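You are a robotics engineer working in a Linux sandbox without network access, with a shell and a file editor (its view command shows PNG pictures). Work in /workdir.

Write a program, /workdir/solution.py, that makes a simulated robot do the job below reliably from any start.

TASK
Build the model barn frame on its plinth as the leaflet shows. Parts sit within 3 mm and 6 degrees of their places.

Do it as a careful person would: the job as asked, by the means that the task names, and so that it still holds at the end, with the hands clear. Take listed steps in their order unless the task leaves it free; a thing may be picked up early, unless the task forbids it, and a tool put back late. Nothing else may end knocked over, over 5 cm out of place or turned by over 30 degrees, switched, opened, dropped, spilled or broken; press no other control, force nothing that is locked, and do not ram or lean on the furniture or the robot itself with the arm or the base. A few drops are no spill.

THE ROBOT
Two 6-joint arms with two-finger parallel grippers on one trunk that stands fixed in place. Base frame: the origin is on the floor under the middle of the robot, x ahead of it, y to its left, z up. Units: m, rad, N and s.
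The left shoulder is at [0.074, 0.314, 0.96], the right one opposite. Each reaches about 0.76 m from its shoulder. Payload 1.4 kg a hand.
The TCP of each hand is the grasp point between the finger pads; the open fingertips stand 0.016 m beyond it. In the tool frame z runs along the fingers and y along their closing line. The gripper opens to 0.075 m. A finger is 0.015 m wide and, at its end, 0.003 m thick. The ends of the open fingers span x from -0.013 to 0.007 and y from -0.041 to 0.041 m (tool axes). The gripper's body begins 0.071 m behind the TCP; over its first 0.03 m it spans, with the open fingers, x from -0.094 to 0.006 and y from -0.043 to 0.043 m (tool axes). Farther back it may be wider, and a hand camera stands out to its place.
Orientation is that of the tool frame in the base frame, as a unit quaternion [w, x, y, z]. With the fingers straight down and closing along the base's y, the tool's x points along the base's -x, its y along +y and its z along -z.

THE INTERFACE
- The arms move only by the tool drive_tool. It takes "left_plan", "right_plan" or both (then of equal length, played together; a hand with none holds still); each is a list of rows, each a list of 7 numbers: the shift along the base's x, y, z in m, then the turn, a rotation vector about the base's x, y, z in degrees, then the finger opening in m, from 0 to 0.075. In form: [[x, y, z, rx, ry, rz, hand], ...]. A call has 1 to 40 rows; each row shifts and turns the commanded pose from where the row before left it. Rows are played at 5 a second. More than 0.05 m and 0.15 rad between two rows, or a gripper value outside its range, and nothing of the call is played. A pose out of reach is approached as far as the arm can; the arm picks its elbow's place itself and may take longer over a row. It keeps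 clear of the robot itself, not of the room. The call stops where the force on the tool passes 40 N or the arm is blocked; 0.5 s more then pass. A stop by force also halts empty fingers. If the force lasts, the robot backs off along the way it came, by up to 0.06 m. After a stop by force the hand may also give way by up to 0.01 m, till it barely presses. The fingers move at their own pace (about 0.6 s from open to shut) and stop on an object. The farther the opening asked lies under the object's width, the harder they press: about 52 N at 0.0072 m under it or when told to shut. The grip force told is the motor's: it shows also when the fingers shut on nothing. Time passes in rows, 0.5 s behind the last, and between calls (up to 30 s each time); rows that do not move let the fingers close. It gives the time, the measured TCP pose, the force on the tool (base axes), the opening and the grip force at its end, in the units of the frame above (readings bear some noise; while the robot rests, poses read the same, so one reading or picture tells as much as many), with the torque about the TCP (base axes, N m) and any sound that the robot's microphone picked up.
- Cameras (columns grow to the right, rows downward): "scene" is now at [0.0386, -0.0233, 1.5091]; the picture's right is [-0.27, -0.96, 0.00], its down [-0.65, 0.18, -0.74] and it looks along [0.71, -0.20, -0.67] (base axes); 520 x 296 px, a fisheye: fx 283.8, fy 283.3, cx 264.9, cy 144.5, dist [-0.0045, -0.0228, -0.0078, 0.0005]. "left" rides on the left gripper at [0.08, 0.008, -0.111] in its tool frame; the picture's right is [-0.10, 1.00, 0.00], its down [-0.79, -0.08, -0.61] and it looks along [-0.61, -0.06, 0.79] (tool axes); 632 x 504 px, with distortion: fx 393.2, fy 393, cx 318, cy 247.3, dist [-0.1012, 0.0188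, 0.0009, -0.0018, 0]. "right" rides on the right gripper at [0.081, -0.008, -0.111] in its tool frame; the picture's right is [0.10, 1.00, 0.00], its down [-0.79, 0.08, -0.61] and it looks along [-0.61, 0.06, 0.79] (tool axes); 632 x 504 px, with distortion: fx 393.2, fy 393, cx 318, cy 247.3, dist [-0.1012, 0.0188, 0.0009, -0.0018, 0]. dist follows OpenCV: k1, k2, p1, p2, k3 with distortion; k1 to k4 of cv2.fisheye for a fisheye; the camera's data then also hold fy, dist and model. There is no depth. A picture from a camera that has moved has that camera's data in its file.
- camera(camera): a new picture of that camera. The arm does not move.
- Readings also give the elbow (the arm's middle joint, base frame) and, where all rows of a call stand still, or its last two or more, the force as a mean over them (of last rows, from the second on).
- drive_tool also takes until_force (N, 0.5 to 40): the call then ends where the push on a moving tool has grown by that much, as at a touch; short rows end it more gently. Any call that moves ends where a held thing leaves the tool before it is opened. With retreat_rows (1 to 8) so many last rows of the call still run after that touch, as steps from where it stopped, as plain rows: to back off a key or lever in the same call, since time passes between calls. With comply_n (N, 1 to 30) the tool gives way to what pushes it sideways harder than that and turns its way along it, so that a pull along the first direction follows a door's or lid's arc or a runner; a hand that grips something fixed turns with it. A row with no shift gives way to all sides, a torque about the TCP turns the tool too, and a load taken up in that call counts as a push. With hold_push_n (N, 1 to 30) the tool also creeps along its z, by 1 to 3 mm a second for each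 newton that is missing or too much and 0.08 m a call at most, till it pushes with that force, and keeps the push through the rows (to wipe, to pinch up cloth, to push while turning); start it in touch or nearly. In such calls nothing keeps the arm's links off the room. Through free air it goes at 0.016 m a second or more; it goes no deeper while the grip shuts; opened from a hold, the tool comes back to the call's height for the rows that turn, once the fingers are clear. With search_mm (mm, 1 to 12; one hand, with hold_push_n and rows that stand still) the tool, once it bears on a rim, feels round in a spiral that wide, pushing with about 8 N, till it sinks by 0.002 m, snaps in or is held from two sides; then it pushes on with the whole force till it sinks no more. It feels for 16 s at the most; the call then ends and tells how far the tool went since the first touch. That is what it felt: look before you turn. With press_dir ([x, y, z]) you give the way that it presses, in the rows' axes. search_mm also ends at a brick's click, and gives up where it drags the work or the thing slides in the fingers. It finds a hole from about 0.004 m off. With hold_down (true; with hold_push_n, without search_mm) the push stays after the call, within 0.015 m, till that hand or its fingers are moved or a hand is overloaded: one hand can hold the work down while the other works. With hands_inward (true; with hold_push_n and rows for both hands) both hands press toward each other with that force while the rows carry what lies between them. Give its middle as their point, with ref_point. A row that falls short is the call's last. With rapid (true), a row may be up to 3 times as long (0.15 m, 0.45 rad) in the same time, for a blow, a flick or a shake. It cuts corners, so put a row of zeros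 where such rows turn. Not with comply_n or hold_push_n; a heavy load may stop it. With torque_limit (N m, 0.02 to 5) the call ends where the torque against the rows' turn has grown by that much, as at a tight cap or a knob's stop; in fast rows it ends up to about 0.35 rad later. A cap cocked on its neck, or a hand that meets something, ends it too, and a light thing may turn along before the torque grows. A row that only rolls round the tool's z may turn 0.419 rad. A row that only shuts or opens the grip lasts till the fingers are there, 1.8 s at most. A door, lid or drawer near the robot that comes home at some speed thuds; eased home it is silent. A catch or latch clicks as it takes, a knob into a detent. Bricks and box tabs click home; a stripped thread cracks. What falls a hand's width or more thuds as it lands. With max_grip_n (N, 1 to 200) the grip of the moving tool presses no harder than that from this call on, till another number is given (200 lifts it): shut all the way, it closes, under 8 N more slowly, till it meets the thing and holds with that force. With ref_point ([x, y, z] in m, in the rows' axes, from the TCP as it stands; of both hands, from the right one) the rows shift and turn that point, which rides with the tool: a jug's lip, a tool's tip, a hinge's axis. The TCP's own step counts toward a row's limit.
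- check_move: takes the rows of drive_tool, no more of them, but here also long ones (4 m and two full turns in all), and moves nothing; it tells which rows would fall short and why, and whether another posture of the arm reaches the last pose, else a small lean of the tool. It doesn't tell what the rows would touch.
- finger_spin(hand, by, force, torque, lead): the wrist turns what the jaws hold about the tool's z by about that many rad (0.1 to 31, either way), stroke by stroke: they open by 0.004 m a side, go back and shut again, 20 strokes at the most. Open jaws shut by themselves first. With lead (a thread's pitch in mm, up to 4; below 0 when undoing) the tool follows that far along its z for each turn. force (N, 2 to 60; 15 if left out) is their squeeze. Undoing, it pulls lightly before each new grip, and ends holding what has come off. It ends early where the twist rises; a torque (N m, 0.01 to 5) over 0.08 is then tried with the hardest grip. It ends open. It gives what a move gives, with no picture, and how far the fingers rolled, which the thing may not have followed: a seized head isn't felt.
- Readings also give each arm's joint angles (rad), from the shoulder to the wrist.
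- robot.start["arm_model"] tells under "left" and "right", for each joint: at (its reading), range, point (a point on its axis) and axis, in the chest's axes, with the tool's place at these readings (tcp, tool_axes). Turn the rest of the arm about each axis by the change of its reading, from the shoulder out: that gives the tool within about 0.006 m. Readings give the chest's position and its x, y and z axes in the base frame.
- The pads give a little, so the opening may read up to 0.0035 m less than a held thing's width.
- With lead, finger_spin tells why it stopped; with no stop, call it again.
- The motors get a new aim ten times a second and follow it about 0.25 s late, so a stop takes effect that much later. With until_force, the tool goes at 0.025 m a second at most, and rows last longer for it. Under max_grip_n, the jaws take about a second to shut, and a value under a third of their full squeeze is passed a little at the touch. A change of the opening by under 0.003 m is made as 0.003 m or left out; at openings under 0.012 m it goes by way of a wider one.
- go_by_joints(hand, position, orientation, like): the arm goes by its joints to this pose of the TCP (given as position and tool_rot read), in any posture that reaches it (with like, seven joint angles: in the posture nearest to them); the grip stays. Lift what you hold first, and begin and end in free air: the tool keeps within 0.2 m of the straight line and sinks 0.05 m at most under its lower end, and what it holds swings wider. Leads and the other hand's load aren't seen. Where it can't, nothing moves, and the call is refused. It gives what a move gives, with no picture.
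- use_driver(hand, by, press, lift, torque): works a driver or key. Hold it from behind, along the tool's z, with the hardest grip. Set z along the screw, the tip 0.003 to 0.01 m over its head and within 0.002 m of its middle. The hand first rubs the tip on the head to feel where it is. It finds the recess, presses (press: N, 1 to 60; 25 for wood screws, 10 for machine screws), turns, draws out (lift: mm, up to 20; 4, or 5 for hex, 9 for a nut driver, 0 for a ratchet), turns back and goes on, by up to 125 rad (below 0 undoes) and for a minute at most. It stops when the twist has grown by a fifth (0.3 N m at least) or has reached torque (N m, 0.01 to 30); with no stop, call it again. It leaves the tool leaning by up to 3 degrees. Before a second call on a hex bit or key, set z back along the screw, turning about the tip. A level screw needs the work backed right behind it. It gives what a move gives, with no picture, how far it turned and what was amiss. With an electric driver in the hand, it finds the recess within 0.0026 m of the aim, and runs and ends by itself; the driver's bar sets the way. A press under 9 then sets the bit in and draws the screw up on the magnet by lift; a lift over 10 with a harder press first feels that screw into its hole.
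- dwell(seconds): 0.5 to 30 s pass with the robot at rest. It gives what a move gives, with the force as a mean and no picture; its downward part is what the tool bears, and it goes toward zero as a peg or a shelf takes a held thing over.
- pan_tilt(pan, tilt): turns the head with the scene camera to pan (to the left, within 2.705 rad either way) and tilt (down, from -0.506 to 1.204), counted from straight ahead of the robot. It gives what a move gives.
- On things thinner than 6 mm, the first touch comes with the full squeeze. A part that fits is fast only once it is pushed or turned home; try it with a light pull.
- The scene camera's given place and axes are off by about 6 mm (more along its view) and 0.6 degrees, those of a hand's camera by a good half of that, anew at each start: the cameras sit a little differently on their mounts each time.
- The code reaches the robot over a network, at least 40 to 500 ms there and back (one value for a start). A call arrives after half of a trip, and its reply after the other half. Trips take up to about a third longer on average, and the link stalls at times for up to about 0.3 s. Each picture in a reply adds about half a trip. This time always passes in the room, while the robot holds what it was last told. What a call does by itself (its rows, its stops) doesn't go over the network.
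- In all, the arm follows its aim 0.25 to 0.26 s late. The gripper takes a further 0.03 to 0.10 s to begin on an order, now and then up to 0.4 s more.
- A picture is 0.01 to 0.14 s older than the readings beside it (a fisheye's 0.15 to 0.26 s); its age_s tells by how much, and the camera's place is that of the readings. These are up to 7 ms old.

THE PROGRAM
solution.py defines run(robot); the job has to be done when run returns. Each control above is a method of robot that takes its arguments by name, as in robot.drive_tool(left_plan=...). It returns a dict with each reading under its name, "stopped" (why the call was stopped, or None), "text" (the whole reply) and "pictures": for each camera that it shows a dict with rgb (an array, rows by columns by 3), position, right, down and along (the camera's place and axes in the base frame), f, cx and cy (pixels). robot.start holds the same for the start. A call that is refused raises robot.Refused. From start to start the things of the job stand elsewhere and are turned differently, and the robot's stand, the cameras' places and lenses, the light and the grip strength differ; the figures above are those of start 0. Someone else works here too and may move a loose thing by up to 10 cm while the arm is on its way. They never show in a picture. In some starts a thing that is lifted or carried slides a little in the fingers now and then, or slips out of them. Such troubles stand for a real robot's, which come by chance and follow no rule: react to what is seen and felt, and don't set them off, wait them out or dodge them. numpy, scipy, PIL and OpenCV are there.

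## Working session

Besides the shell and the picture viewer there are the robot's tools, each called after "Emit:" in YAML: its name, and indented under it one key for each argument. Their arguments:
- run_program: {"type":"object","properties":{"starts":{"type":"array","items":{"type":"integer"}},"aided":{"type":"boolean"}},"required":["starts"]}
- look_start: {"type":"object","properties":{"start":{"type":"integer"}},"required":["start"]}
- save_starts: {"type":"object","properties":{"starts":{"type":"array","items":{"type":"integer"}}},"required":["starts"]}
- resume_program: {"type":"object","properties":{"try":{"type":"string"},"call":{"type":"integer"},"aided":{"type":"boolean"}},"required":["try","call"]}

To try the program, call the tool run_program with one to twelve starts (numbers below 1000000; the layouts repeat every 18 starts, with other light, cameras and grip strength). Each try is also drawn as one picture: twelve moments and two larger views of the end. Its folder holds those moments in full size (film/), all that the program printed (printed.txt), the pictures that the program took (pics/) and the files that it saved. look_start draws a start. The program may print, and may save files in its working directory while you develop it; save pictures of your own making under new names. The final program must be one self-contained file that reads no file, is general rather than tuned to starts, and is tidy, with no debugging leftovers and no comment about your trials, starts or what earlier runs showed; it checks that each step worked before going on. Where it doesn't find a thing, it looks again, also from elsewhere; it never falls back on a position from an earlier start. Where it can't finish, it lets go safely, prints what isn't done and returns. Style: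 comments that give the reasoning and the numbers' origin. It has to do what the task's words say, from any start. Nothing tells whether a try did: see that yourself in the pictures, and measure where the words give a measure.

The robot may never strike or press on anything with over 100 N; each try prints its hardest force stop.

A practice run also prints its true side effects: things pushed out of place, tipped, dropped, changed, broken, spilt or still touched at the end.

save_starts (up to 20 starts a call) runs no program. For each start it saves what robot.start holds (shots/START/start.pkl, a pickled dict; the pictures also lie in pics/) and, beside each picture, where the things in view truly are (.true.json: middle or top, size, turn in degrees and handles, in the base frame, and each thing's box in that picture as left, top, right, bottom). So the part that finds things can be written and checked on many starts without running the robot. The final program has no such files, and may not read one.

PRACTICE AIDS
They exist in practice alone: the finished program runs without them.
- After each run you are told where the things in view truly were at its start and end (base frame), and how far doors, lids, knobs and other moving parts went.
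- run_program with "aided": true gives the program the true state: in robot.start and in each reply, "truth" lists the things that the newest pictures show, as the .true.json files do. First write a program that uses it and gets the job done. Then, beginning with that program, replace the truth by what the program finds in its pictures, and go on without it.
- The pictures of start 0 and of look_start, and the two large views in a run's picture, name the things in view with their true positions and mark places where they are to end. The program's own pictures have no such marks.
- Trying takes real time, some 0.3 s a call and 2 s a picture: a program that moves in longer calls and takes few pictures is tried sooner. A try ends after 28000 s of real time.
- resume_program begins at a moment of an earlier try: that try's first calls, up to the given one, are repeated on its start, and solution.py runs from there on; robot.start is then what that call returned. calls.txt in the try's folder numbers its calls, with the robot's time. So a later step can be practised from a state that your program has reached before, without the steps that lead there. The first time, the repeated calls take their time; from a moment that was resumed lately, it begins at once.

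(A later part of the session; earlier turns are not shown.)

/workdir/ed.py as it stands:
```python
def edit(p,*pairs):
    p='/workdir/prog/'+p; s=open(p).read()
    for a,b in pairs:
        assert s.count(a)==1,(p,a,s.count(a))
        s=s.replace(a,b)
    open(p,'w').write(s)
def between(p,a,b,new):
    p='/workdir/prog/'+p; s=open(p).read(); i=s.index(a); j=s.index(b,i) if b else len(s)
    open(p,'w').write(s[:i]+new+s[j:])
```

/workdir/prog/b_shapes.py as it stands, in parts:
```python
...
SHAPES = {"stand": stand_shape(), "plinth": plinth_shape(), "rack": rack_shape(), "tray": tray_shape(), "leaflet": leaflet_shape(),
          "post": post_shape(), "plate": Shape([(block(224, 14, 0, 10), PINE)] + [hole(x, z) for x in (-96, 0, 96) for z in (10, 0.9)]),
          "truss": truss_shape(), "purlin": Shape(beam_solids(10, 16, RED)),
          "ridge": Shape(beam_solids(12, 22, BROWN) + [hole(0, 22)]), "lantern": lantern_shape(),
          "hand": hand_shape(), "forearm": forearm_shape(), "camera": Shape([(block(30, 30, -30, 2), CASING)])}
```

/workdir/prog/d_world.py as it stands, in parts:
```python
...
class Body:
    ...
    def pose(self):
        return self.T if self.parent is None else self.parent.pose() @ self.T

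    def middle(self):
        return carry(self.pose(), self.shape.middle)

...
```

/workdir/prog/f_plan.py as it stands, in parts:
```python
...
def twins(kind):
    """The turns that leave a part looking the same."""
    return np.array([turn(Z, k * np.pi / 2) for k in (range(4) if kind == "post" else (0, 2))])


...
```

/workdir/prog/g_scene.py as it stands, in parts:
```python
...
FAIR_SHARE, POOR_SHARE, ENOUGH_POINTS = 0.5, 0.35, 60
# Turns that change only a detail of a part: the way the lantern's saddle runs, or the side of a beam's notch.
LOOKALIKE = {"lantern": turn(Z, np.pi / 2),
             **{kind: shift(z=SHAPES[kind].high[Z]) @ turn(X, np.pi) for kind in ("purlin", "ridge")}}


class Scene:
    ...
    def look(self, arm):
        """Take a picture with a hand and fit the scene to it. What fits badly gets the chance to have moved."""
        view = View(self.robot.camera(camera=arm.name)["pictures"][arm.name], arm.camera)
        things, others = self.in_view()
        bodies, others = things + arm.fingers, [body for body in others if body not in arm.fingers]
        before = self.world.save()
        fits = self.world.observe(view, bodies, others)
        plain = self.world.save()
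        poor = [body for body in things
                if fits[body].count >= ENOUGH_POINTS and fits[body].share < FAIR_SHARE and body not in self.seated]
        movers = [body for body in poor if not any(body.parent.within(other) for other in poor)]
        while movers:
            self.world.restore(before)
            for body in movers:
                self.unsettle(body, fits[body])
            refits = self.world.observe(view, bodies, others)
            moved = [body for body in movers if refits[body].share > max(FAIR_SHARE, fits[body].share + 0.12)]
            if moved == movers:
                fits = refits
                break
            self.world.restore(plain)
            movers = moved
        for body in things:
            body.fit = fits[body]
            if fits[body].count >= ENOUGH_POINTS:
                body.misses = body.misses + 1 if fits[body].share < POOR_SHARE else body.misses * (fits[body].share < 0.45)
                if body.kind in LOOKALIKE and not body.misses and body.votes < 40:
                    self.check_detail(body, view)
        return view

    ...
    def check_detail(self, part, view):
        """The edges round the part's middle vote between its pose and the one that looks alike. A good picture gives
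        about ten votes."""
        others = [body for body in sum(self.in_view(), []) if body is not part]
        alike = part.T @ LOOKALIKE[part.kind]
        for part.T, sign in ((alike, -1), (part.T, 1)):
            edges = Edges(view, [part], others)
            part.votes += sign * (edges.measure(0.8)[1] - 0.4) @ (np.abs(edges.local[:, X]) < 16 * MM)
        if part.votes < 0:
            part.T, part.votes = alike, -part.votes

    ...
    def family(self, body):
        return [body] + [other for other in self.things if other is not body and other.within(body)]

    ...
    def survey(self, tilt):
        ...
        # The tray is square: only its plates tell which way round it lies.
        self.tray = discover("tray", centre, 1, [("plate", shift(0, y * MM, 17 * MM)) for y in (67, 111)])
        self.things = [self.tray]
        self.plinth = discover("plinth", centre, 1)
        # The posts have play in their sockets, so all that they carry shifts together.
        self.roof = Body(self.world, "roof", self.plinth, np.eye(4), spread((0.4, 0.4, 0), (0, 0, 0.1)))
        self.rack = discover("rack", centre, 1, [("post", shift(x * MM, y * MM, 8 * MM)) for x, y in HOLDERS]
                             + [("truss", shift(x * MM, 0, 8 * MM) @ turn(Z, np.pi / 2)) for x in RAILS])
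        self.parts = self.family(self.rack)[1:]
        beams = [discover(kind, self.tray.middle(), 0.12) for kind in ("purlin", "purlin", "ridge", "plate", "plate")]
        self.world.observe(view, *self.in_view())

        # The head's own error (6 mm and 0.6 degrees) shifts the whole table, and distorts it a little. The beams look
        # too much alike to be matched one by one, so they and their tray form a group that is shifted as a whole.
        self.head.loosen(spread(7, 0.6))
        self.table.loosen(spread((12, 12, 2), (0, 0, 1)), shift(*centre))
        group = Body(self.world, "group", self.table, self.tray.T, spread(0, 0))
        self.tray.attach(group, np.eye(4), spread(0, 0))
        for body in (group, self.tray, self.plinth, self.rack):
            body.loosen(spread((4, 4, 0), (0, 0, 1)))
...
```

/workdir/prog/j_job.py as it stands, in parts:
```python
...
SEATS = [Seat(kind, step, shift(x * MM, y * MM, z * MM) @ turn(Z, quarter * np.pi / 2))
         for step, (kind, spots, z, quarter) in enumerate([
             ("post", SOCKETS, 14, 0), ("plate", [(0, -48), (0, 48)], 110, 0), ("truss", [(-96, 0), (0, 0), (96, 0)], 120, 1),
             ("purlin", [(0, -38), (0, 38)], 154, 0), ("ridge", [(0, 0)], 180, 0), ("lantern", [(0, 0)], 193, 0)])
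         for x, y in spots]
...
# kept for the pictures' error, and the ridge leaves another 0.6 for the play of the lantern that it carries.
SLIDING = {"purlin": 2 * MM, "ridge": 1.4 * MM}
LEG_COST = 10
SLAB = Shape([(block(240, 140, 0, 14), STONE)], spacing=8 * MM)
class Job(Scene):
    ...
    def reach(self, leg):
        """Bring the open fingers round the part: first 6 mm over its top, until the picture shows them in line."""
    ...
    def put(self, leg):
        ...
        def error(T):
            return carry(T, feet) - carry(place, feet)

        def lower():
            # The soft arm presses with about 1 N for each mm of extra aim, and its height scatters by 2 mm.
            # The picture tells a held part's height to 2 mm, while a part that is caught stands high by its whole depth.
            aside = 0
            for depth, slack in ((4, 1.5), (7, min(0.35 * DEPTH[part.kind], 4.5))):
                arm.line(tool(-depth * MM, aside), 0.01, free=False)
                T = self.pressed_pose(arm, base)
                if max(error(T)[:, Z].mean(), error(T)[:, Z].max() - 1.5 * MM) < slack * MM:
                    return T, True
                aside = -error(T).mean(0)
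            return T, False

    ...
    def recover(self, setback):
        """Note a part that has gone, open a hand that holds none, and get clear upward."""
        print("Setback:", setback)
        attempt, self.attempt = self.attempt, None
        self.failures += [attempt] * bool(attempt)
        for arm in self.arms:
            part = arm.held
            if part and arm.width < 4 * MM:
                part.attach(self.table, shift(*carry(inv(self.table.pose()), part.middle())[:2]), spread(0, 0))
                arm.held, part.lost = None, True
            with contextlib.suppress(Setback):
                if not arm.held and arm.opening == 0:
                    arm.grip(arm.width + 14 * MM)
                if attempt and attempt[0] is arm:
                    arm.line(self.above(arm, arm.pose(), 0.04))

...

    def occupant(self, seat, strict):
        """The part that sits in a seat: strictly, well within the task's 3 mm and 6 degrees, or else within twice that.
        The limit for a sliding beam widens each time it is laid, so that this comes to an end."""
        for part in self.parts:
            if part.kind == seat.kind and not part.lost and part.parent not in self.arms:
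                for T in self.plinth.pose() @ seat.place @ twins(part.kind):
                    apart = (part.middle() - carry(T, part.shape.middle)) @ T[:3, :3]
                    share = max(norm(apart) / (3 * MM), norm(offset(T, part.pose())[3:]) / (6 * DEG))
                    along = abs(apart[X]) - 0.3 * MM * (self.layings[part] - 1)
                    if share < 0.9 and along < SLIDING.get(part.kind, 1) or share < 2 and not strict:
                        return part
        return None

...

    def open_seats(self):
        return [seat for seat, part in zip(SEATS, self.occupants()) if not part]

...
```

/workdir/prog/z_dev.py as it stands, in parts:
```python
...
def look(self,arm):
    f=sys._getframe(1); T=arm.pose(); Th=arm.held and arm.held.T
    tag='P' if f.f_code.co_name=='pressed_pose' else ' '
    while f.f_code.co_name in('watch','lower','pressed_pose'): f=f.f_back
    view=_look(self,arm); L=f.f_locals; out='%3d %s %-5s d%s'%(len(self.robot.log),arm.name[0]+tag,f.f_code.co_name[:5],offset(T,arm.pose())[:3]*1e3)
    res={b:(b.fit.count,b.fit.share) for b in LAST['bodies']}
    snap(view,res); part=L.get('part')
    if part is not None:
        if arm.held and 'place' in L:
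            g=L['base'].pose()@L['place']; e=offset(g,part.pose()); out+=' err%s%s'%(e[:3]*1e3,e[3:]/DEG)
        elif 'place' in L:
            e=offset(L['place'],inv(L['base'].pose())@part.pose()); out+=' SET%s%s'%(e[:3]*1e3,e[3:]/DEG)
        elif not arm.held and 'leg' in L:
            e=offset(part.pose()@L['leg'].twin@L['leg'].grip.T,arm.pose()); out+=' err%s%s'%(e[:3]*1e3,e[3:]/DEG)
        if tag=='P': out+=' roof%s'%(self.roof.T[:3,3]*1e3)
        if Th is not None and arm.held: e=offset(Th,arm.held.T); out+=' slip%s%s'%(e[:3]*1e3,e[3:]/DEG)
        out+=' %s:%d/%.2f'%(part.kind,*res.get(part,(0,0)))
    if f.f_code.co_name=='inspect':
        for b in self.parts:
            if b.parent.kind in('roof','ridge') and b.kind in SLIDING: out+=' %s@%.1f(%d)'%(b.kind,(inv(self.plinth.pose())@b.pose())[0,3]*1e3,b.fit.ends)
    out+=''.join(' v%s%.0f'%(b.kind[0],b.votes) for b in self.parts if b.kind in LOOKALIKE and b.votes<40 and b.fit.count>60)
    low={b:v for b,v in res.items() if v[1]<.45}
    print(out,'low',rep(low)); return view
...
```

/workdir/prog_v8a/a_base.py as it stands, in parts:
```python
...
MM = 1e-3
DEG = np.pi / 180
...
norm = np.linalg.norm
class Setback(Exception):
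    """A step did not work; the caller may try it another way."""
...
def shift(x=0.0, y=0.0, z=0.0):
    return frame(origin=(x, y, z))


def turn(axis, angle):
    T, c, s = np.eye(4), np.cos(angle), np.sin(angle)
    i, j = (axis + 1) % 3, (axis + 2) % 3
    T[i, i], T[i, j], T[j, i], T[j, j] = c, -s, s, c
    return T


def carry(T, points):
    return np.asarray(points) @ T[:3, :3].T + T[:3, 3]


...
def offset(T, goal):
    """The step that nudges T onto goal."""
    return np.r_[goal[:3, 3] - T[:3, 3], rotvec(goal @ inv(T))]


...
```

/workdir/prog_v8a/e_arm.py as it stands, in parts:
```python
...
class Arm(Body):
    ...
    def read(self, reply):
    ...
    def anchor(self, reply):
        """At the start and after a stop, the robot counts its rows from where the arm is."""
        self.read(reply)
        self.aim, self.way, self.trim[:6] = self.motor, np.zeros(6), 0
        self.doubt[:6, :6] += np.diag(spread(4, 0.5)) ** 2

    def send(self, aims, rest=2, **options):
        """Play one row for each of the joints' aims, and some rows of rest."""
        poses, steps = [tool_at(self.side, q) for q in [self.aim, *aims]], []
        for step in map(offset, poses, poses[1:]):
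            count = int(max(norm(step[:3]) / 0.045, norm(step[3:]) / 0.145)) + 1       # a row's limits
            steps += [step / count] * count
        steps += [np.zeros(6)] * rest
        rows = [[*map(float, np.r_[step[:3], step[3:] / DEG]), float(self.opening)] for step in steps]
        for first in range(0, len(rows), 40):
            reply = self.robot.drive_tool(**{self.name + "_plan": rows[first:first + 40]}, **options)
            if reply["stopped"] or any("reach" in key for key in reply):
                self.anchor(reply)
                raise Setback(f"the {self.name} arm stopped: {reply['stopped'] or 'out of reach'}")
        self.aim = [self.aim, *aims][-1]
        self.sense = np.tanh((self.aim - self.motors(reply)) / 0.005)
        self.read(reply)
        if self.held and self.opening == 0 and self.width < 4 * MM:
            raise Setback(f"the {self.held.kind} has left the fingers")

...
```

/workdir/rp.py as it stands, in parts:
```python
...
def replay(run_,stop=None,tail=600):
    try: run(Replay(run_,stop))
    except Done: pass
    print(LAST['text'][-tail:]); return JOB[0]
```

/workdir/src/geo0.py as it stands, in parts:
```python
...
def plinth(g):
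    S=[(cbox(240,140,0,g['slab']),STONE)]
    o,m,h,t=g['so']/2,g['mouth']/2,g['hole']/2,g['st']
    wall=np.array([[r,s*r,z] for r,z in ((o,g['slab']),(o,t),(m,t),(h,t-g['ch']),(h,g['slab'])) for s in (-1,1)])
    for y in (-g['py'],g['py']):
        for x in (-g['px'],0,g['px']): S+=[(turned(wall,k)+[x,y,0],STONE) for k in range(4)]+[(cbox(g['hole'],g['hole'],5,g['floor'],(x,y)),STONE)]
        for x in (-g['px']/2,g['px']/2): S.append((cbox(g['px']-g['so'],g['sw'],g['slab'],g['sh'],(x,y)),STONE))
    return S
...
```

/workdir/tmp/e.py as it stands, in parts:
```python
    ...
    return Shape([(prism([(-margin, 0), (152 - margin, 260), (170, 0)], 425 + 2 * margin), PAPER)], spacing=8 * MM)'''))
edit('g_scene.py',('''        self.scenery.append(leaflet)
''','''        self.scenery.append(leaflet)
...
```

View /workdir/tmp/a.png

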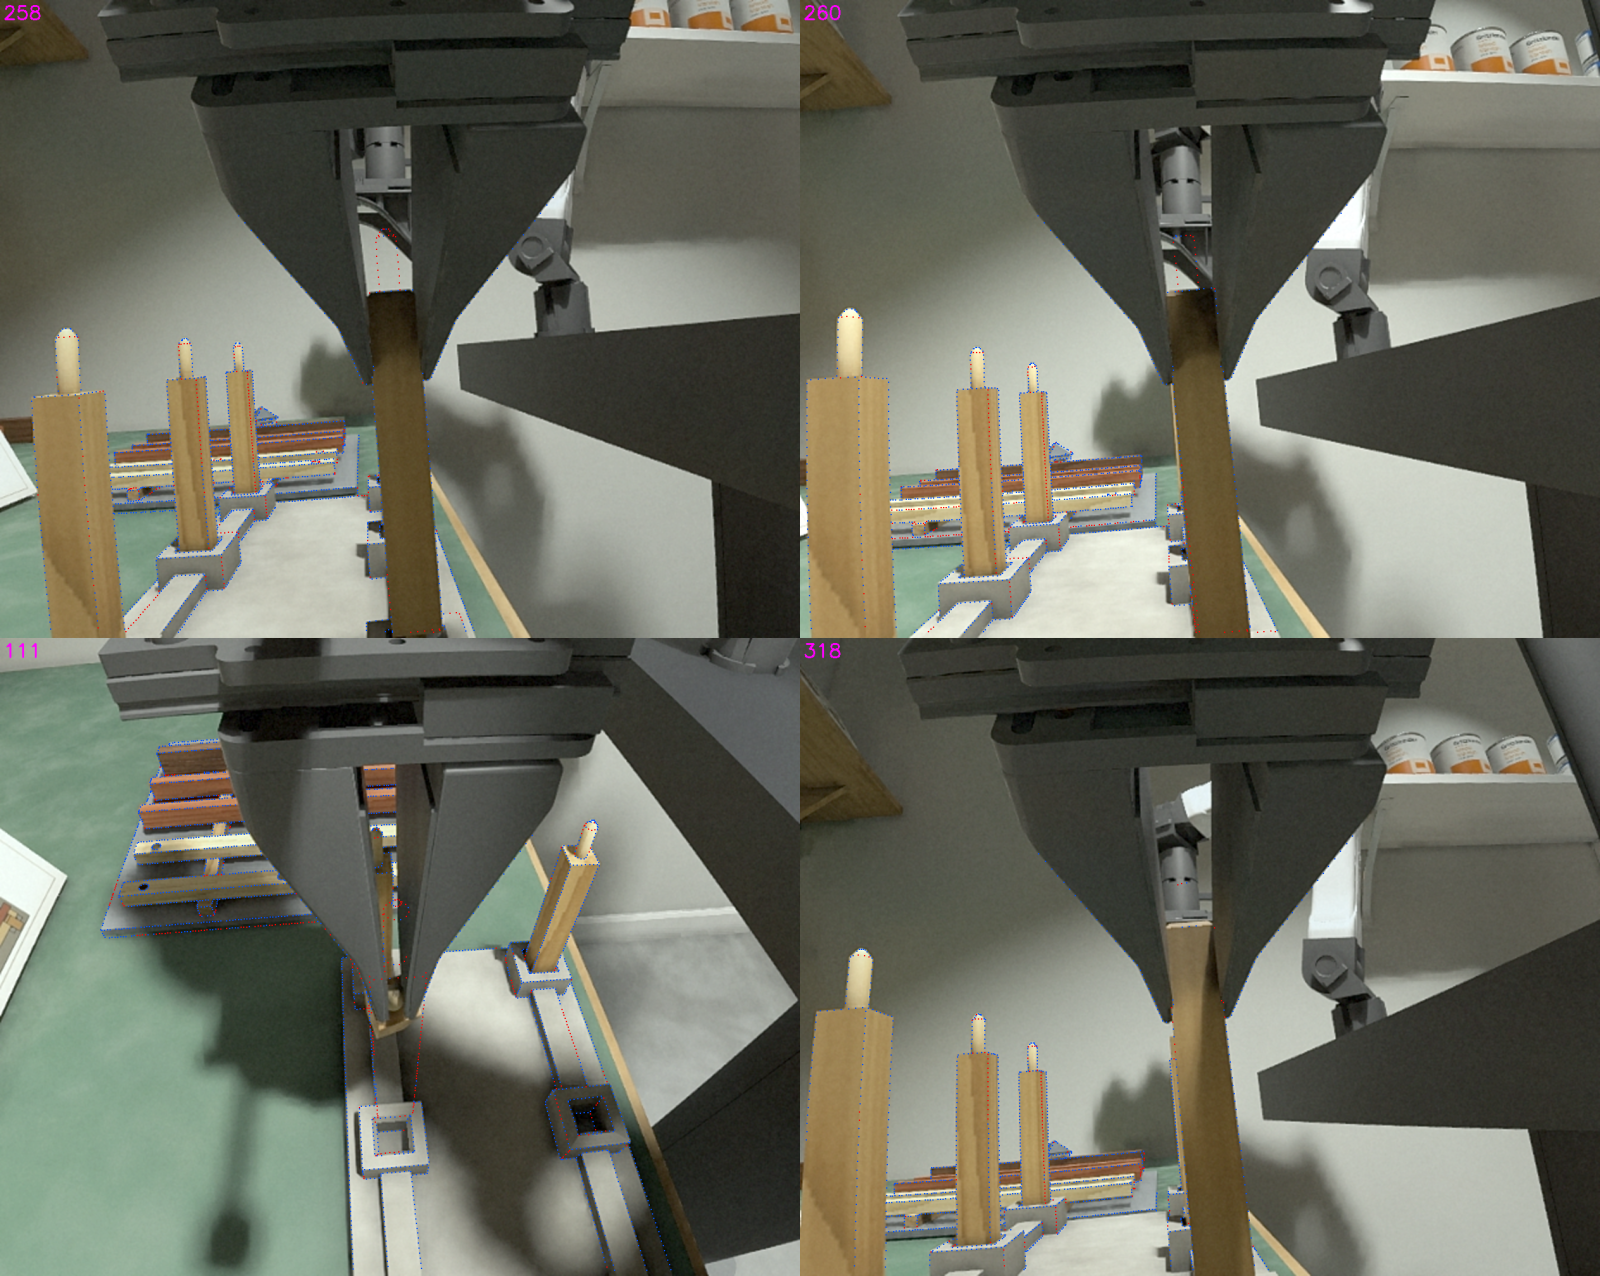

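```bash
cd /workdir; python - <<'EOF'
exec(open('ed.py').read())
edit('e_arm.py',('''                self.anchor(reply)
                raise Setback(f"the {self.name} arm stopped: {reply['stopped'] or 'out of reach'}")
''','''                self.anchor(reply)
                # The fingers do their work even where the arm stands at the edge of its reach.
                if reply["stopped"] or len(aims):
                    raise Setback(f"the {self.name} arm stopped: {reply['stopped'] or 'out of reach'}")
'''))
edit('j_job.py',('''            if part and arm.width < 4 * MM:''','''            if part and (arm.width < 4 * MM or arm.opening):'''),
('''                if max(error(T)[:, Z].mean(), error(T)[:, Z].max() - 1.5 * MM) < slack * MM:
''','''                # No corner can lie below its seat, so that much of a seeming tilt is the picture's error.
                heights = error(T)[:, Z]
                if max(heights.mean(), heights.max() + min(heights.min(), 0) - 1.5 * MM) < slack * MM:
'''))
between('j_job.py','    def occupant(self, seat, strict):','    def open_seats','''    def occupant(self, seat, covered):
        """The part that sits in a seat, well within the task's 3 mm and 6 degrees. Once later steps cover it, it cannot
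        be far off, whatever the pictures make of it, except that a beam may still creep lengthwise when the roof is
        pressed. The limit for that widens each time the beam is laid, so that this comes to an end."""
        for part in self.parts:
            if part.kind == seat.kind and not part.lost and part.parent not in self.arms:
                limit = (CREPT if covered else SLIDING[part.kind]) if part.kind in SLIDING else np.inf
                for T in self.plinth.pose() @ seat.place @ twins(part.kind):
                    apart = (part.middle() - carry(T, part.shape.middle)) @ T[:3, :3]
                    share = max(norm(apart) / (3 * MM), norm(offset(T, part.pose())[3:]) / (6 * DEG))
                    if share < (2 if covered else 0.9) and abs(apart[X]) < limit + 0.3 * MM * (self.layings[part] - 1):
                        return part
        return None

    def occupants(self):
        """Seat by seat. The lantern counts only on a ridge that does, for it has to come off if that is laid anew."""
        found, top = [], 0
        for seat in SEATS[::-1]:
            found.insert(0, self.occupant(seat, seat.step < top))
            top = max(top, seat.step * bool(found[0]))
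        return found[:-1] + [found[-2] and found[-1]]

''')
edit('j_job.py',('''SLIDING = {"purlin": 2 * MM, "ridge": 1.4 * MM}
''','''# Laying a beam anew under finished work is worth its risk only a little farther off.
SLIDING, CREPT = {"purlin": 2 * MM, "ridge": 1.4 * MM}, 2.3 * MM
'''))
edit('g_scene.py',('''# Turns that change only a detail of a part: the way the lantern's saddle runs, or the side of a beam's notch.
LOOKALIKE = {"lantern": turn(Z, np.pi / 2),
             **{kind: shift(z=SHAPES[kind].high[Z]) @ turn(X, np.pi) for kind in ("purlin", "ridge")}}
''','''# Turns that change only a detail of a part: the way the lantern's saddle runs, the side of a beam's notch, or the end
# of a post that has the peg. Pictures vote on these, about ten votes each, until the lead is SURE.
LOOKALIKE = {"lantern": turn(Z, np.pi / 2), **{kind: shift(z=height * MM) @ turn(X, np.pi)
                                               for kind, height in (("purlin", 16), ("ridge", 22), ("post", 96))}}
SURE = 40
'''),('body.votes < 40','body.votes < SURE'),
('''        """The edges round the part's middle vote between its pose and the one that looks alike. A good picture gives
        about ten votes."""''','''        """The edges round the part's upright axis vote between its pose and the one that looks alike."""'''),
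('''        self.parts = self.family(self.rack)[1:]
''','''        self.parts = self.family(self.rack)[1:]
        for part in self.parts:
            part.votes = SURE
'''))
EOF
cat prog/c_view.py prog/d_world.py | sed -n 1,400p
```

```text
# -------------------------------------------------------------------------------------------------- pictures

def camera_pose(picture):
    axes = np.c_[picture["right"], picture["down"], picture["along"]]
    return frame(Rotation.from_matrix(axes).as_matrix(), picture["position"])


# Each material's log(red / green), log(blue / green) and log(brightness), as measured in full light with the
# camera's cast taken off.
COLOURS = {MAT: (-0.23, -0.13, 4.7), STONE: (0.04, -0.05, 5.15), BOARD: (-0.02, 0.05, 4.95), OAK: (0.27, -0.50, 4.95),
           PINE: (0.15, -0.33, 5.45), RED: (0.53, -0.38, 4.75), BROWN: (0.35, -0.29, 4.45), WHITE: (0.02, -0.04, 5.5),
           SLATE: (-0.05, 0.08, 4.65)}


def colours(image):
    """The pixels in the terms of COLOURS. The cameras flatten highlights, which the cubic term undoes."""
    log = np.log(image + 3 + 60 * (np.maximum(image - 200, 0) / 55) ** 3)
    return np.concatenate([log[..., ::2] - log[..., 1:2], log.mean(-1, keepdims=True)], -1)


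def colour_cast(image, last):
    """The mat is the least red of all surfaces, so its colour tells the camera's cast. A cast trades red for blue
    by up to 0.2, whereas a grey taken for the mat would add 0.35 to their sum: then the last cast is kept."""
    pixels = colours(image[::3, ::3]).reshape(-1, 3)
    lit = pixels[pixels[:, 2] >= min(4, np.median(pixels[:, 2]))]
    mat = lit[lit[:, 0] <= np.percentile(lit[:, 0], 6)]
    for _ in range(4):
        middle = mat[norm(mat[:, :2] - np.median(mat[:, :2], 0), axis=1).argmin()]
        mat = lit[norm(lit[:, :2] - middle[:2], axis=1) < 0.08]
    found = np.median(mat, 0) - COLOURS[MAT]
    return found if len(mat) > 0.03 * len(pixels) and found[0] < 0.3 and found[:2].sum() < 0.15 else last


class View:
    """One picture, with its lens and the body that stands for its camera."""

    def __init__(self, picture, camera):
        self.camera, self.rgb, self.told_pose = camera, picture["rgb"], camera_pose(picture)
        self.size = np.array(self.rgb.shape[1::-1])
        self.focal, self.centre = np.array([picture["f"], picture["fy"]]), np.array([picture["cx"], picture["cy"]])
        self.dist, self.fisheye = np.array(picture["dist"], float), picture["model"] == "fisheye"
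        self.image = cv2.GaussianBlur(self.rgb.astype(np.float32), (0, 0), 0.7)
        self.edge_maps = {}
        self.cast = camera.cast = colour_cast(self.image, camera.cast)
        # A shadow across a purlin must not pass for its end. By this measure purlins are 0.3 red or more, oak is 0.
        redness = np.log(self.image + 3) @ [1, -1.5, 0.5] - self.cast @ [1, 0.5, 0]
        self.inside_red = cv2.erode(np.float32(redness > 0.2), np.ones((5, 5)))

    def pixels(self, points, pose=None):
        """Where points of the base frame appear."""
        pose = self.camera.pose() if pose is None else pose
        local = (points - pose[:3, 3]) @ pose[:3, :3]
        x, k = local[..., :2] / np.maximum(local[..., 2:], 1e-3), self.dist
        r2 = (x * x).sum(-1, keepdims=True)
        if self.fisheye:
            r = np.sqrt(r2) + 1e-9
            t = np.arctan(r)
            x = x / r * t * np.polyval([k[3], k[2], k[1], k[0], 1], t * t)
        else:
            a, b, r2 = x[..., :1], x[..., 1:], np.minimum(r2, 2.5)
            x = x * np.polyval([k[4], k[1], k[0], 1], r2) + np.concatenate(
                [2 * k[2] * a * b + k[3] * (r2 + 2 * a * a), k[2] * (r2 + 2 * b * b) + 2 * k[3] * a * b], -1)
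        return x * self.focal + self.centre

    def rays(self, uv):
        """The unit rays through pixels, in the base frame."""
        lens = np.array([[self.focal[0], 0, self.centre[0]], [0, self.focal[1], self.centre[1]], [0, 0, 1]])
        flat = (cv2.fisheye if self.fisheye else cv2).undistortPoints(np.float64(uv).reshape(-1, 1, 2), lens, self.dist)
        return unit(np.c_[flat[:, 0], np.ones(len(flat))]) @ self.camera.pose()[:3, :3].T

    def holds(self, uv, border=4):
        return ((uv > border) & (uv < self.size - 1 - border)).all(-1)

    def flow(self, points):
        """Pixels per small motion of the points about the base frame's origin: shape (points, 2, 6)."""
        pose = self.camera.pose()
        uv = self.pixels(points, pose)
        g = np.stack([(self.pixels(points + 1e-5 * axis, pose) - uv) / 1e-5 for axis in np.eye(3)], -1)
        return np.concatenate([g, np.cross(points[:, None], g)], -1)

    def sample(self, image, uv):
        if not uv.size:
            return np.zeros(uv.shape[:-1] + image.shape[2:])
        uv = uv.astype(np.float32)
        return cv2.remap(image, uv[..., 0], uv[..., 1], cv2.INTER_LINEAR, borderMode=cv2.BORDER_REPLICATE)

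    def likeness(self, image):
        """For each material, the log-likelihood of the image's colours."""
        colour = colours(image)
        # Dark and clipped pixels are less sure, shadows are yellower, and gloss and grain vary the saturation by 15 %.
        noise = 0.03 ** 2 + np.exp(-2 * colour[..., 2]) + 0.08 ** 2 * (image.max(2) > 250)
        fading = np.where(image[..., 1] > 235, 0.5, 0.25 if self.fisheye else 0.15)
        chroma, light = np.split(colour - self.cast, [2], 2)
        chroma, light = chroma - np.clip((4.2 - light) / 0.8, 0, 1.5) * [0.05, -0.11], light[..., 0]
        likeness = np.zeros((PAPER + 1, *light.shape), np.float32)
        for material, (red, blue, lit) in COLOURS.items():
            along, across = ((chroma - (red, blue)) @ unit(np.array(axis)) for axis in ((red, blue), (blue, -red)))
            wide = noise + fading ** 2 * (red ** 2 + blue ** 2)
            lit_or_shaded = np.exp(-0.5 * ((light - lit) / 0.17) ** 2) + 0.2 * (light < lit)
            likeness[material] = np.log1p(lit_or_shaded * np.exp(-0.5 * (along ** 2 / wide + across ** 2 / noise))
                                          / np.sqrt(wide * noise))
        return likeness

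    def edge_map(self, reach):
        """For each of 8 directions, how near an edge of that direction is, fading out over about reach pixels."""
        if not self.edge_maps:
            # Gradients of the logarithm are the same in the arms' shadows as in full light.
            gx, gy = (cv2.Sobel(np.log(self.image + 12), cv2.CV_32F, *order) / 4 for order in ((1, 0), (0, 1)))
            xx, yy, xy = (cv2.GaussianBlur(v.mean(2), (0, 0), 0.8) for v in (gx * gx, gy * gy, gx * gy))
            angle, power = 0.5 * np.arctan2(2 * xy, xx - yy), np.hypot(xx - yy, 2 * xy)
            grid, step = np.dstack(np.indices(power.shape)[::-1]), np.dstack([np.cos(angle), np.sin(angle)])
            crest = (power >= self.sample(power, grid + step)) & (power >= self.sample(power, grid - step))
            self.edge_maps[0] = [np.float32(crest * (1 - self.inside_red) * power / (power + 0.01)
                                            * np.clip(2 * np.cos(2 * angle - k * np.pi / 4) - 1, 0, 1)) for k in range(8)]
        if reach not in self.edge_maps:
            discs = [cv2.getStructuringElement(cv2.MORPH_ELLIPSE, (2 * round(r * reach) + 1,) * 2) for r in (0.5, 1, 1.5)]
            self.edge_maps[reach] = np.array([cv2.GaussianBlur(sum(cv2.dilate(m, d) for d in discs) / 3, (0, 0), reach / 3)
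                                              for m in self.edge_maps[0]])
        return self.edge_maps[reach]


def cast(scene, origin, rays):
    """Depth, index in the scene, material and normal of what unit rays hit. The scene lists (shape, pose)."""
    depth, owner = np.full(len(rays), 9.0), np.full(len(rays), -1)
    material, normal = np.full(len(rays), ANY), np.zeros((len(rays), 3))

    def toward(ball, directions):
        """The rays that pass through a ball, given relative to the eye."""
        clear = ball[:3] @ ball[:3] - ball[3] ** 2
        return np.nonzero(directions @ ball[:3] > (np.sqrt(clear) if clear > 0 else -9))[0]

    for index, (shape, T) in enumerate(scene):
        near = toward(np.r_[carry(T, shape.middle) - origin, shape.radius + 2 * MM], rays)
        local, eye = rays[near] @ T[:3, :3], (origin - T[:3, 3]) @ T[:3, :3]
        for planes, ball, stuff in zip(shape.planes, shape.balls, shape.materials) if len(near) else ():
            k = toward(ball - np.r_[eye, 0], local)
            if len(k):
                slope = planes[:, :3] @ local[k].T + 1e-12
                t = -(planes[:, :3] @ eye + planes[:, 3])[:, None] / slope
                entries = np.where(slope < 0, t, -9)
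                enter, k = entries.max(0), near[k]
                hit = (enter < np.where(slope < 0, 9, t).min(0)) & (enter > 0) & (enter < depth[k])
                k = k[hit]
                depth[k], owner[k], material[k] = enter[hit], index, stuff
                normal[k] = planes[entries[:, hit].argmax(0), :3] @ T[:3, :3].T
    return depth, owner, material, normal


class Edges:
    """The points on the edges of some bodies that a view should show, and what lies on either side of each."""

    def __init__(self, view, bodies, scenery=()):
        self.view, self.bodies = view, bodies
        scene = [(body.shape, body.pose()) for body in [*bodies, *scenery]]
        eye, own = view.camera.pose(), scene[:len(bodies)]
        owner = np.concatenate([np.full(len(shape.points), k) for k, (shape, _) in enumerate(own)])
        local, ends = np.vstack([shape.points for shape, _ in own]), np.concatenate([shape.ends for shape, _ in own])
        points = np.vstack([carry(T, shape.points) for shape, T in own])
        tangents = np.vstack([shape.tangents @ T[:3, :3].T for shape, T in own])
        uv, rays = view.pixels(points, eye), unit(points - eye[:3, 3])
        keep = view.holds(uv) & (rays @ eye[:3, 2] > 0.5) & (np.abs((rays * tangents).sum(1)) < 0.99)
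        owner, local, ends, points, tangents, uv, rays = (a[keep] for a in (owner, local, ends, points, tangents, uv, rays))

        # Two rays, half a pixel to either side, tell whether the edge is in sight and whether it makes a contrast.
        across, half, reach = unit(np.cross(rays, tangents)), 0.5 / view.focal[0], norm(points - eye[:3, 3], axis=1)
        hits = cast(scene, eye[:3, 3], np.vstack([rays + half * across, rays - half * across]))
        depth, seen, material, normal = (a.reshape(2, len(rays), *a.shape[1:]) for a in hits)
        slack = 0.4 * MM + 4 * half * reach
        in_sight = (depth.min(0) > reach - slack) & ((np.abs(depth - reach) < slack) & (seen == owner)).any(0)
        crease = (normal[0] * normal[1]).sum(1) < 0.82
        step = np.abs(depth[0] - depth[1]) > 3 * MM + 2 * slack
        contrast = (material[0] != material[1]) | ((crease | step) & (material[0] != FINGER))
        along = unit(view.pixels(points + 1e-4 * tangents, eye) - uv)
        n = np.c_[along[:, 1], -along[:, 0]]
        n *= np.sign(((view.pixels(points + 1e-4 * across, eye) - uv) * n).sum(1))[:, None]

        # Points closer than 2.5 pixels would only repeat one another.
        keep = np.nonzero(in_sight & contrast & (material != CASING).all(0))[0]
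        bearing = np.round(np.arctan2(n[keep, 1], n[keep, 0]) * 8 / np.pi).astype(int) % 8
        first = np.unique(np.floor(uv[keep] / 2.5) @ [4, 4000] + bearing // 2, return_index=True)[1]
        keep, self.bearing = keep[first], bearing[first]
        self.owner, self.local, self.normal, self.ends = owner[keep], local[keep], n[keep], ends[keep]
        self.red_ends = self.ends & ((material[:, keep] == RED).sum(0) == 1)

    def points(self):
        poses = np.array([body.pose() for body in self.bodies])[self.owner]
        return np.einsum("nij,nj->ni", poses[:, :3, :3], self.local) + poses[:, :3, 3]

    def measure(self, spread):
        """How far along its normal each point's edge lies in the picture, and how credible that edge is."""
        uv, n = self.view.pixels(self.points()), self.normal
        steps = np.arange(-5, 5.01, 0.5)
        line = uv[:, None] + steps[:, None] * n[:, None]
        profile = sum(self.view.sample(self.view.image, line + side * n[:, None, ::-1] * [1, -1])
                      for side in (-1.2, 0, 1.2)) / 3
        ahead, behind = profile[:, 4:], profile[:, :-4]
        slope = norm(ahead - behind, axis=2)
        before, at, after = slope[:, :-2], slope[:, 1:-1], slope[:, 2:]
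        peak = (at > before) & (at >= after)
        t = steps[3:-3] + peak * 0.25 * (before - after) / np.minimum(before - 2 * at + after, -1e-6)
        power = (((ahead - behind) / ((ahead + behind) / 2 + 12)) ** 2).mean(2)[:, 1:-1]
        weight = peak * power / (power + 0.01) * np.exp(-0.5 * (t / spread) ** 2)
        weight[self.red_ends] *= 1 - self.view.sample(self.view.inside_red, line[self.red_ends, 3:-3])
        best = np.arange(len(t)), weight.argmax(1)
        return t[best], weight[best]

    def search(self, chosen, flow, covariance):
        """The small motion, drawn from the covariance, that lays the chosen points best onto the picture's edges."""
        view, uv, bearing = self.view, self.view.pixels(self.points()[chosen]), self.bearing[chosen]
        values, vectors = np.linalg.eigh(covariance)
        root = vectors * np.sqrt(np.maximum(values, 0))
        lever = (flow @ root).reshape(-1, 6)

        def score(z, reach):
            u, v = np.round(uv + (z @ lever.T).reshape(len(z), -1, 2)).clip(0, view.size - 1).astype(int).T
            return view.edge_map(reach)[bearing[:, None], v, u].mean(0) - 0.002 * (z * z).sum(1)

        values, vectors = np.linalg.eigh(lever.T @ lever / len(uv))
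        gain = np.sqrt(np.maximum(values, 1e-9))
        z = RNG.normal(size=(int(np.clip(4 * np.prod(1 + gain / 3), 200, 6000)), 6))
        z[0] = 0
        z = z[np.argsort(-score(z, 5))[:30]]
        for reach, pixels in ((5, 3), (5, 2), (2, 1.5), (2, 1), (2, 0.6), (2, 0.4)):
            trials = z[:, None] + (RNG.normal(size=(len(z), 24, 6)) * np.minimum(pixels / gain, 0.6)) @ vectors.T
            trials[:, 0] = z
            scores = score(trials.reshape(-1, 6), reach).reshape(len(z), -1)
            z = trials[np.arange(len(z)), scores.argmax(1)]
        return root @ z[scores.max(1).argmax()], scores.max()


# ------------------------------------------------------------------------------------------------- estimation

def spread(mm, degrees):
    """Standard deviations of a pose: along three axes, then about them."""
    return np.r_[np.broadcast_to(mm, 3) * MM, np.broadcast_to(degrees, 3) * DEG]


# How a body fits a picture: its edge points and the share of them found, the same for a beam's ends alone, and the
# verdict from both.
Fit = collections.namedtuple("Fit", "count sides ends share")


class Body:
    """A thing whose pose is kept relative to its parent, so that it follows when the parent is found elsewhere."""

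    def __init__(self, world, kind, parent, T, sigma, shape=None):
        self.world, self.kind, self.shape = world, kind, shape or SHAPES.get(kind)
        self.states = world.add(self, len(sigma))
        # A camera's colour cast; the pictures in a row that missed a thing; whether it has to be searched for; and
        # the evidence that it is not turned into a pose that only looks alike.
        self.cast, self.misses, self.lost, self.votes, self.fit = np.zeros(3), 0, False, 0, Fit(0, 0, 0, 0)
        self.attach(parent, T, sigma)

    def attach(self, parent, T, sigma, about=None):
        """Forget the pose and start afresh."""
        self.parent, self.T, P = parent, T, self.world.P
        P[self.states], P[:, self.states] = 0, 0
        self.loosen(sigma, about)

    def loosen(self, sigma, about=None):
        """Add doubt, along and about the axes of a frame in the parent; by default the parent's, moved to the body."""
        root = np.diag(sigma) if about is None else adjoint(shift(*-self.T[:3, 3]) @ about) * sigma
        self.world.P[self.states, self.states] += root @ root.T

    def pose(self):
        return self.T if self.parent is None else self.parent.pose() @ self.T

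    def middle(self):
        return carry(self.pose(), self.shape.middle)

    def within(self, other):
        return self is other or (self.parent is not None and self.parent.within(other))

    def lever(self):
        """The body's small motion about the base frame's origin, per state of the filter."""
        if self.parent is None:
            S, above = np.zeros((6, len(self.world.P))), np.eye(4)
        else:
            S, above = self.parent.lever(), self.parent.pose()
        S[:, self.states] = adjoint(above @ shift(*self.T[:3, 3]))
        return S

    def correct(self, step):
        self.T = nudged(self.T, step)


class World:
    """All bodies, and the covariance of their errors."""

    def __init__(self):
        self.bodies, self.P = [], np.zeros((0, 0))

    def add(self, body, count):
        self.bodies.append(body)
        self.P = np.pad(self.P, (0, count))
        return slice(len(self.P) - count, len(self.P))

    def correct(self, step):
        for body in self.bodies:
            if step[body.states].any():
                body.correct(step[body.states])

    def save(self):
        return self.P.copy(), [dict(vars(body)) for body in self.bodies]

    def restore(self, saved):
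        self.P = saved[0].copy()
        for body, state in zip(self.bodies, saved[1]):
            vars(body).update(state)

    def observe(self, view, bodies, scenery):
        """Fit the bodies to a picture. Returns a Fit for each."""
        moved, edges = np.zeros(len(self.P)), Edges(view, bodies, scenery)

        def move_to(step):
            self.correct(step - moved)
            moved[:] = step

        def narrowed(P, information):
            P = np.linalg.solve(np.eye(len(P)) + P @ information, P)
            return (P + P.T) / 2

        # First a wide search for each family of bodies that may lie more than a pixel off, the largest first:
        # what it tells about the camera narrows the search for the next.
        rough = self.P
        families = [(body, np.array([b.within(body) for b in bodies])) for body in self.bodies if body.kind != "table"]
        for body, members in sorted(families, key=lambda family: -family[1][edges.owner].sum()):
            chosen = RNG.permutation(np.repeat(np.arange(len(edges.owner)), members[edges.owner] * (1 + 6 * edges.ends)))[:300]
            if len(chosen) < 25:
                continue
            S, flow = body.lever() - view.camera.lever(), view.flow(edges.points()[chosen])
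            rows = np.einsum("ni,nij->nj", edges.normal[chosen], flow)
            H = rows.T @ rows / len(rows)
            if np.trace(H @ S @ rough @ S.T) > 1.2 ** 2:
                motion, score = edges.search(chosen, flow, S @ rough @ S.T)
                if score > 0.3:
                    rough = narrowed(rough, 8 * S.T @ H @ S)
                    move_to(moved + rough @ (8 * S.T @ H @ motion))
                    if motion @ H @ motion > 3 ** 2:
                        edges = Edges(view, bodies, scenery)

        # Then an iterated Kalman update on all edge points, each good to about a pixel, with outliers damped.
        for width in (2, 1.4, 1, 0.8):
            if width == 1.4:
                edges = Edges(view, bodies, scenery)
            found, weight = edges.measure(width)
            rows = np.einsum("ni,nij->nj", edges.normal, view.flow(edges.points()))
            J, eye = np.zeros((len(rows), len(moved))), view.camera.lever()
            for k in np.unique(edges.owner):
                J[edges.owner == k] = rows[edges.owner == k] @ (bodies[k].lever() - eye)
            found, step = found + J @ moved, moved
            for _ in range(3):
                trust = weight / (1 + (1.5 * (found - J @ step) / width) ** 2)
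                information = J.T @ (J * trust[:, None])
                step = narrowed(self.P, information) @ (J.T @ (trust * found))
            move_to(step)
        self.P = narrowed(self.P, information)
        weight, fits = edges.measure(0.8)[1], {}
        for k, body in enumerate(bodies):
            own, ends = weight[edges.owner == k], weight[(edges.owner == k) & edges.ends]
            # Ends that are where they should be score 0.5 or more, others under 0.2. A held beam shows only one.
            sides, telling = own.sum() / max(len(own), 1), len(ends) >= (3 if body.parent.kind == "hand" else 6)
            fits[body] = Fit(len(own), sides, len(ends), min(sides, ends.mean() + 0.15) if telling else sides)
        return fits
```

```bash
cd /workdir; sed -i "s/b.votes<40/b.votes<SURE/; s/' v%s%.0f'%(b.kind\[0\]/' v%s%.0f'%(b.kind[:2]/" prog/z_dev.py; cat dv.py; python - <<'EOF'
exec(open('rp.py').read())
job=replay('runs/026_start405',150,2500)
EOF
```

```text
import os
os.environ['OMP_NUM_THREADS']=os.environ['OPENBLAS_NUM_THREADS']='1'
import glob,pickle,json,time,sys,types
exec(''.join(open(f).read() for f in sorted(glob.glob('/workdir/prog/[a-y]_*.py'))))
np.set_printoptions(suppress=True,linewidth=170,precision=2)
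def draw(view,edges,sc=2,gam=.7,crop=None,flip=True):
    im=cv2.resize(((view.rgb[...,::-1]/255.)**gam*255).astype(np.uint8),None,fx=sc,fy=sc,interpolation=cv2.INTER_CUBIC)
    if edges is not None and len(edges.owner):
        w=edges.measure(.8)[1]
        for p,k in zip(view.pixels(edges.points()),w):
            x,y=np.round((p+.5)*sc-.5).astype(int); im[max(y-1,0):y+1,max(x-1,0):x+1]=(255,80,0) if k>.3 else (0,0,255)
    if not view.fisheye and flip: im=im[::-1,::-1]
    if crop is not None: im=im[int(crop[1]*sc):int(crop[3]*sc),int(crop[0]*sc):int(crop[2]*sc)]
    return np.ascontiguousarray(im)
def sheet(ims,cols,f='tmp/a.png',width=1900):
    H=max(i.shape[0] for i in ims); W=max(i.shape[1] for i in ims); ims=[np.pad(i,((0,H-i.shape[0]),(0,W-i.shape[1]),(0,0))) for i in ims]
    while len(ims)%cols: ims.append(ims[0]*0)
    im=np.vstack([np.hstack(ims[i:i+cols]) for i in range(0,len(ims),cols)]); k=min(1,width/im.shape[1],2000/im.shape[0])
    cv2.imwrite(f,cv2.resize(im,None,fx=k,fy=k,interpolation=cv2.INTER_AREA))
!DROP 106 post 0.51 [374.6 115.  858.9]
!at 111 the post is not where it was
!at 124 the post is not where it was
!verified 135 post [284.8 479.4 748.1] yaw -173 up [-0. -1.  0.] (3.1s)
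calls 150 pics 54 legs 6 cpu 35

 97 l  reach d[ 1.  -0.6  0.2] err[-0.1  1.3 89.5][ 0.   0.2 -0. ] post:98/0.73 low 
100 l  reach d[ 0.1  0.2 -0. ] err[ 0.4 -1.1 49.1][ 0.1  0.  -0.2] post:114/0.74 low 
102 l  reach d[ 0.1 -0.3  0.2] err[-1.3  1.1  1.4][-0.2  0.1  0. ] post:136/0.81 low 
105 l  pick  d[ 0.1 -0.4  0.1] slip[ 0.1  0.7 -0.3][-0.4 -0.2  0. ] post:150/0.87 low 
!DROP 106 post 0.51 [374.6 115.  858.9]
110 l  put   d[1.1 0.1 0.2] err[-0.2 -1.8 51. ][-0.3  0.2  0.2] slip[-0.1  0.   0. ][-0. -0. -0.] post:120/0.22 low post:120/0.22
111 l  put   d[ 0.  -0.1  0. ] err[-0.1 -1.9 51. ][-0.3  0.2  0.2] slip[-0.1  0.  -0. ][-0. -0.  0.] post:121/0.22 low post:121/0.22
!at 111 Setback: the post is not where it was
LEG post left cost 10.1 pitch 0 open -5/16 to [295.1 397.2 739.1] yaw 91 up [-0.  0.  1.] STOP (0.3s)
115 l  put   d[ 0.3 -0.8  0.2] err[-1.  -0.1 46.2][0.1 0.2 0.6] slip[ 0.  0. -0.][ 0.  0. -0.] post:136/0.12 low post:136/0.12
118 l  put   d[ 0.1 -0.1  1. ] err[ 1.3 -7.9 20.2][-1.1 -0.4 -0.2] slip[-0.  0. -0.][ 0. -0. -0.] post:136/0.13 low post:136/0.13
120 lP put   d[-0.2 -1.   0.1] err[ 0.  -1.1 -2. ][-0.7 -0.7  0.4] roof[0. 0. 0.] slip[ 0.1 -1.   0. ][0.7 0.  0. ] post:129/0.17 low post:129/0.17
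123 l  put   d[-0.5 -0.3 -0.3] SET[ 0.2 -1.   0. ][-0.  -2.3  0.9] post:115/0.36 low post:115/0.36
124 l  put   d[-0.  0. -0.] SET[ 0.2 -1.   0.1][-0.1 -2.3  1.2] post:119/0.34 low post:119/0.34
!at 124 Setback: the post is not where it was
127 l  inspe d[-0.4  0.9  0.2] low post:107/0.11
129 l  inspe d[ 1.6 -0.5  0.8] low post:162/0.17
133 l  inspe d[-0.5  0.   0.2] low 
guess post [298.2 377.7 752.3] yaw -173 up [ 0.1  1.  -0.1] (0.8s)
adopt post True [295.3 383.8 751.1] yaw -174 up [-0.  1. -0.] (0.4s)
135 l  inspe d[-0.3 -1.  -0.4] vpo0 low 
!verified 135 post [284.8 479.4 748.1] yaw -173 up [-0. -1.  0.] (3.1s)
LEG post left cost 10.5 pitch 10 open 16/16 to [384.6  23.3 753.1] yaw -1 up [-0. -0.  1.]  (3.2s)
137 l  reach d[-0.6  0.9  0.5] err[ 0.1  1.1 88.5][ 0.6 -0.2  0.2] post:112/0.61 low 
140 l  reach d[-0.3 -1.2  0. ] err[ 0.4 -0.9 48.3][ 0.1  0.1 -0.2] post:130/0.68 low 
142 l  reach d[-0.1  0.1 -0.3] err[-0.3  1.   1. ][ 0.1 -0.2 -0.2] post:140/0.70 low 
145 l  pick  d[-0.7  0.  -0.4] slip[-0.4 -0.6 -0.2][ 0.3 -0.2 -0.1] post:150/0.77 low 
147 l  put   d[0.1 0.1 0.1] err[-1.9 -5.2 53.3][-0.1  0.1 -0.2] slip[0.  0.1 0. ][-0.1  0.  -0.1] post:156/0.84 low 
150 l  put   d[-1.1 -1.2 -0.1] err[-1.2  0.9 23.3][ 0.   0.  -0.1] slip[0. 0. 0.][-0.  0.  0.] post:155/0.83 low 
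```

```bash
cd /workdir; python ov.py runs/026_start405 -c 2 133 135 222 227; awk '$1+0>=215 && $1+0<=256' runs/026_start405/log.txt | cut -c1-150
```

```text
215 l  reach d[ 0.1 -0.3 -0. ] err[-2.8  2.1 18.1][0.3 0.2 0.2] post:105/0.76 low 
218 l  reach d[-0.9 -0.2 -0.2] err[-0.8 -1.4 17.6][-0.1  0.1 -0.4] post:108/0.79 low 
220 l  reach d[-0.3  0.   0.1] err[0.7 0.6 0.5][-0.2  0.1 -0.1] post:103/0.80 low 
223 l  pick  d[-0.  0. -0.] slip[0.1 0.6 0.8][-0.1 -0.2  0.4] post:82/0.78 low 
225 l  put   d[-0.3 -0.5 -0.2] err[-1.5  0.2 47.4][-0.1 -0.1  0.2] slip[-0.1 -0.   0.1][-0. -0. -0.] post:82/0.80 low 
228 l  put   d[-0.3 -0.8 -0.2] err[ 2.  -0.5 14.8][ 0.1  0.2 -0.1] slip[-0. -0.  0.][-0.  0. -0.] post:83/0.78 low 
230 lP put   d[ 0.4 -0.3  0.1] err[ 0.3 -0.6  1.3][-0.4 -0.3  0.2] roof[0. 0. 0.] slip[ 0.2 -0.2  0.1][ 0.1  0.1 -0.1] post:84/0.78 low 
233 l  put   d[ 0.2 -0.1 -0. ] SET[-0.1  0.   0.4][ 0.8 -0.2  0.3] post:106/0.73 low 
235 l  reach d[-0.3  1.2  0.2] err[-1.2  3.5 55.3][ 0.5 -0.2  0.3] post:148/0.68 low 
238 l  reach d[-0.2 -0.6 -0.8] err[-2.5 -0.1 16.7][-0.4  0.2 -0.1] post:147/0.67 low 
241 l  reach d[ 0.3  0.4 -0.5] err[-0.5 -2.1 16.4][-0.   0.3  0.3] post:148/0.67 low 
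244 l  reach d[-0.6 -0.4 -0.5] err[-0.   1.3 16.4][-0.1  0.1 -0.3] post:150/0.67 low 
246 l  reach d[ 0.1 -0.2 -0. ] err[-0.2 -0.2  1.1][ 0.2 -0.2  0.4] post:133/0.67 low 
249 l  pick  d[-0.5  0.1 -0.1] slip[-0.2 -0.1 -0.7][ 0.1  0.3 -0. ] post:114/0.67 low 
252 l  put   d[ 0.8  1.7 -0.8] err[ 1.1  0.7 51.2][-0.2  0.1 -0.4] slip[ 0.  -0.  -0.1][ 0.   0.1 -0. ] post:111/0.64 low 
255 l  put   d[ 0.   0.4 -0.9] err[-1.3 -1.4 20.2][-0.3  0.2 -0.2] slip[-0.1 -0.   0.1][-0. -0. -0.] post:114/0.65 low Traceback (most recent call last):
  File "/workdir/ov.py", line 22, in <module>
    w,v,B,O=snap_bodies(S[int(x)]); im=draw(v,None if raw else Edges(v,B,O),3 if crop else 2,crop=crop); cv2.putText(im,x,(5,30),0,1,(255,0,255),2); ims.append(im)
                        ~^^^^^^^^
KeyError: 222
```

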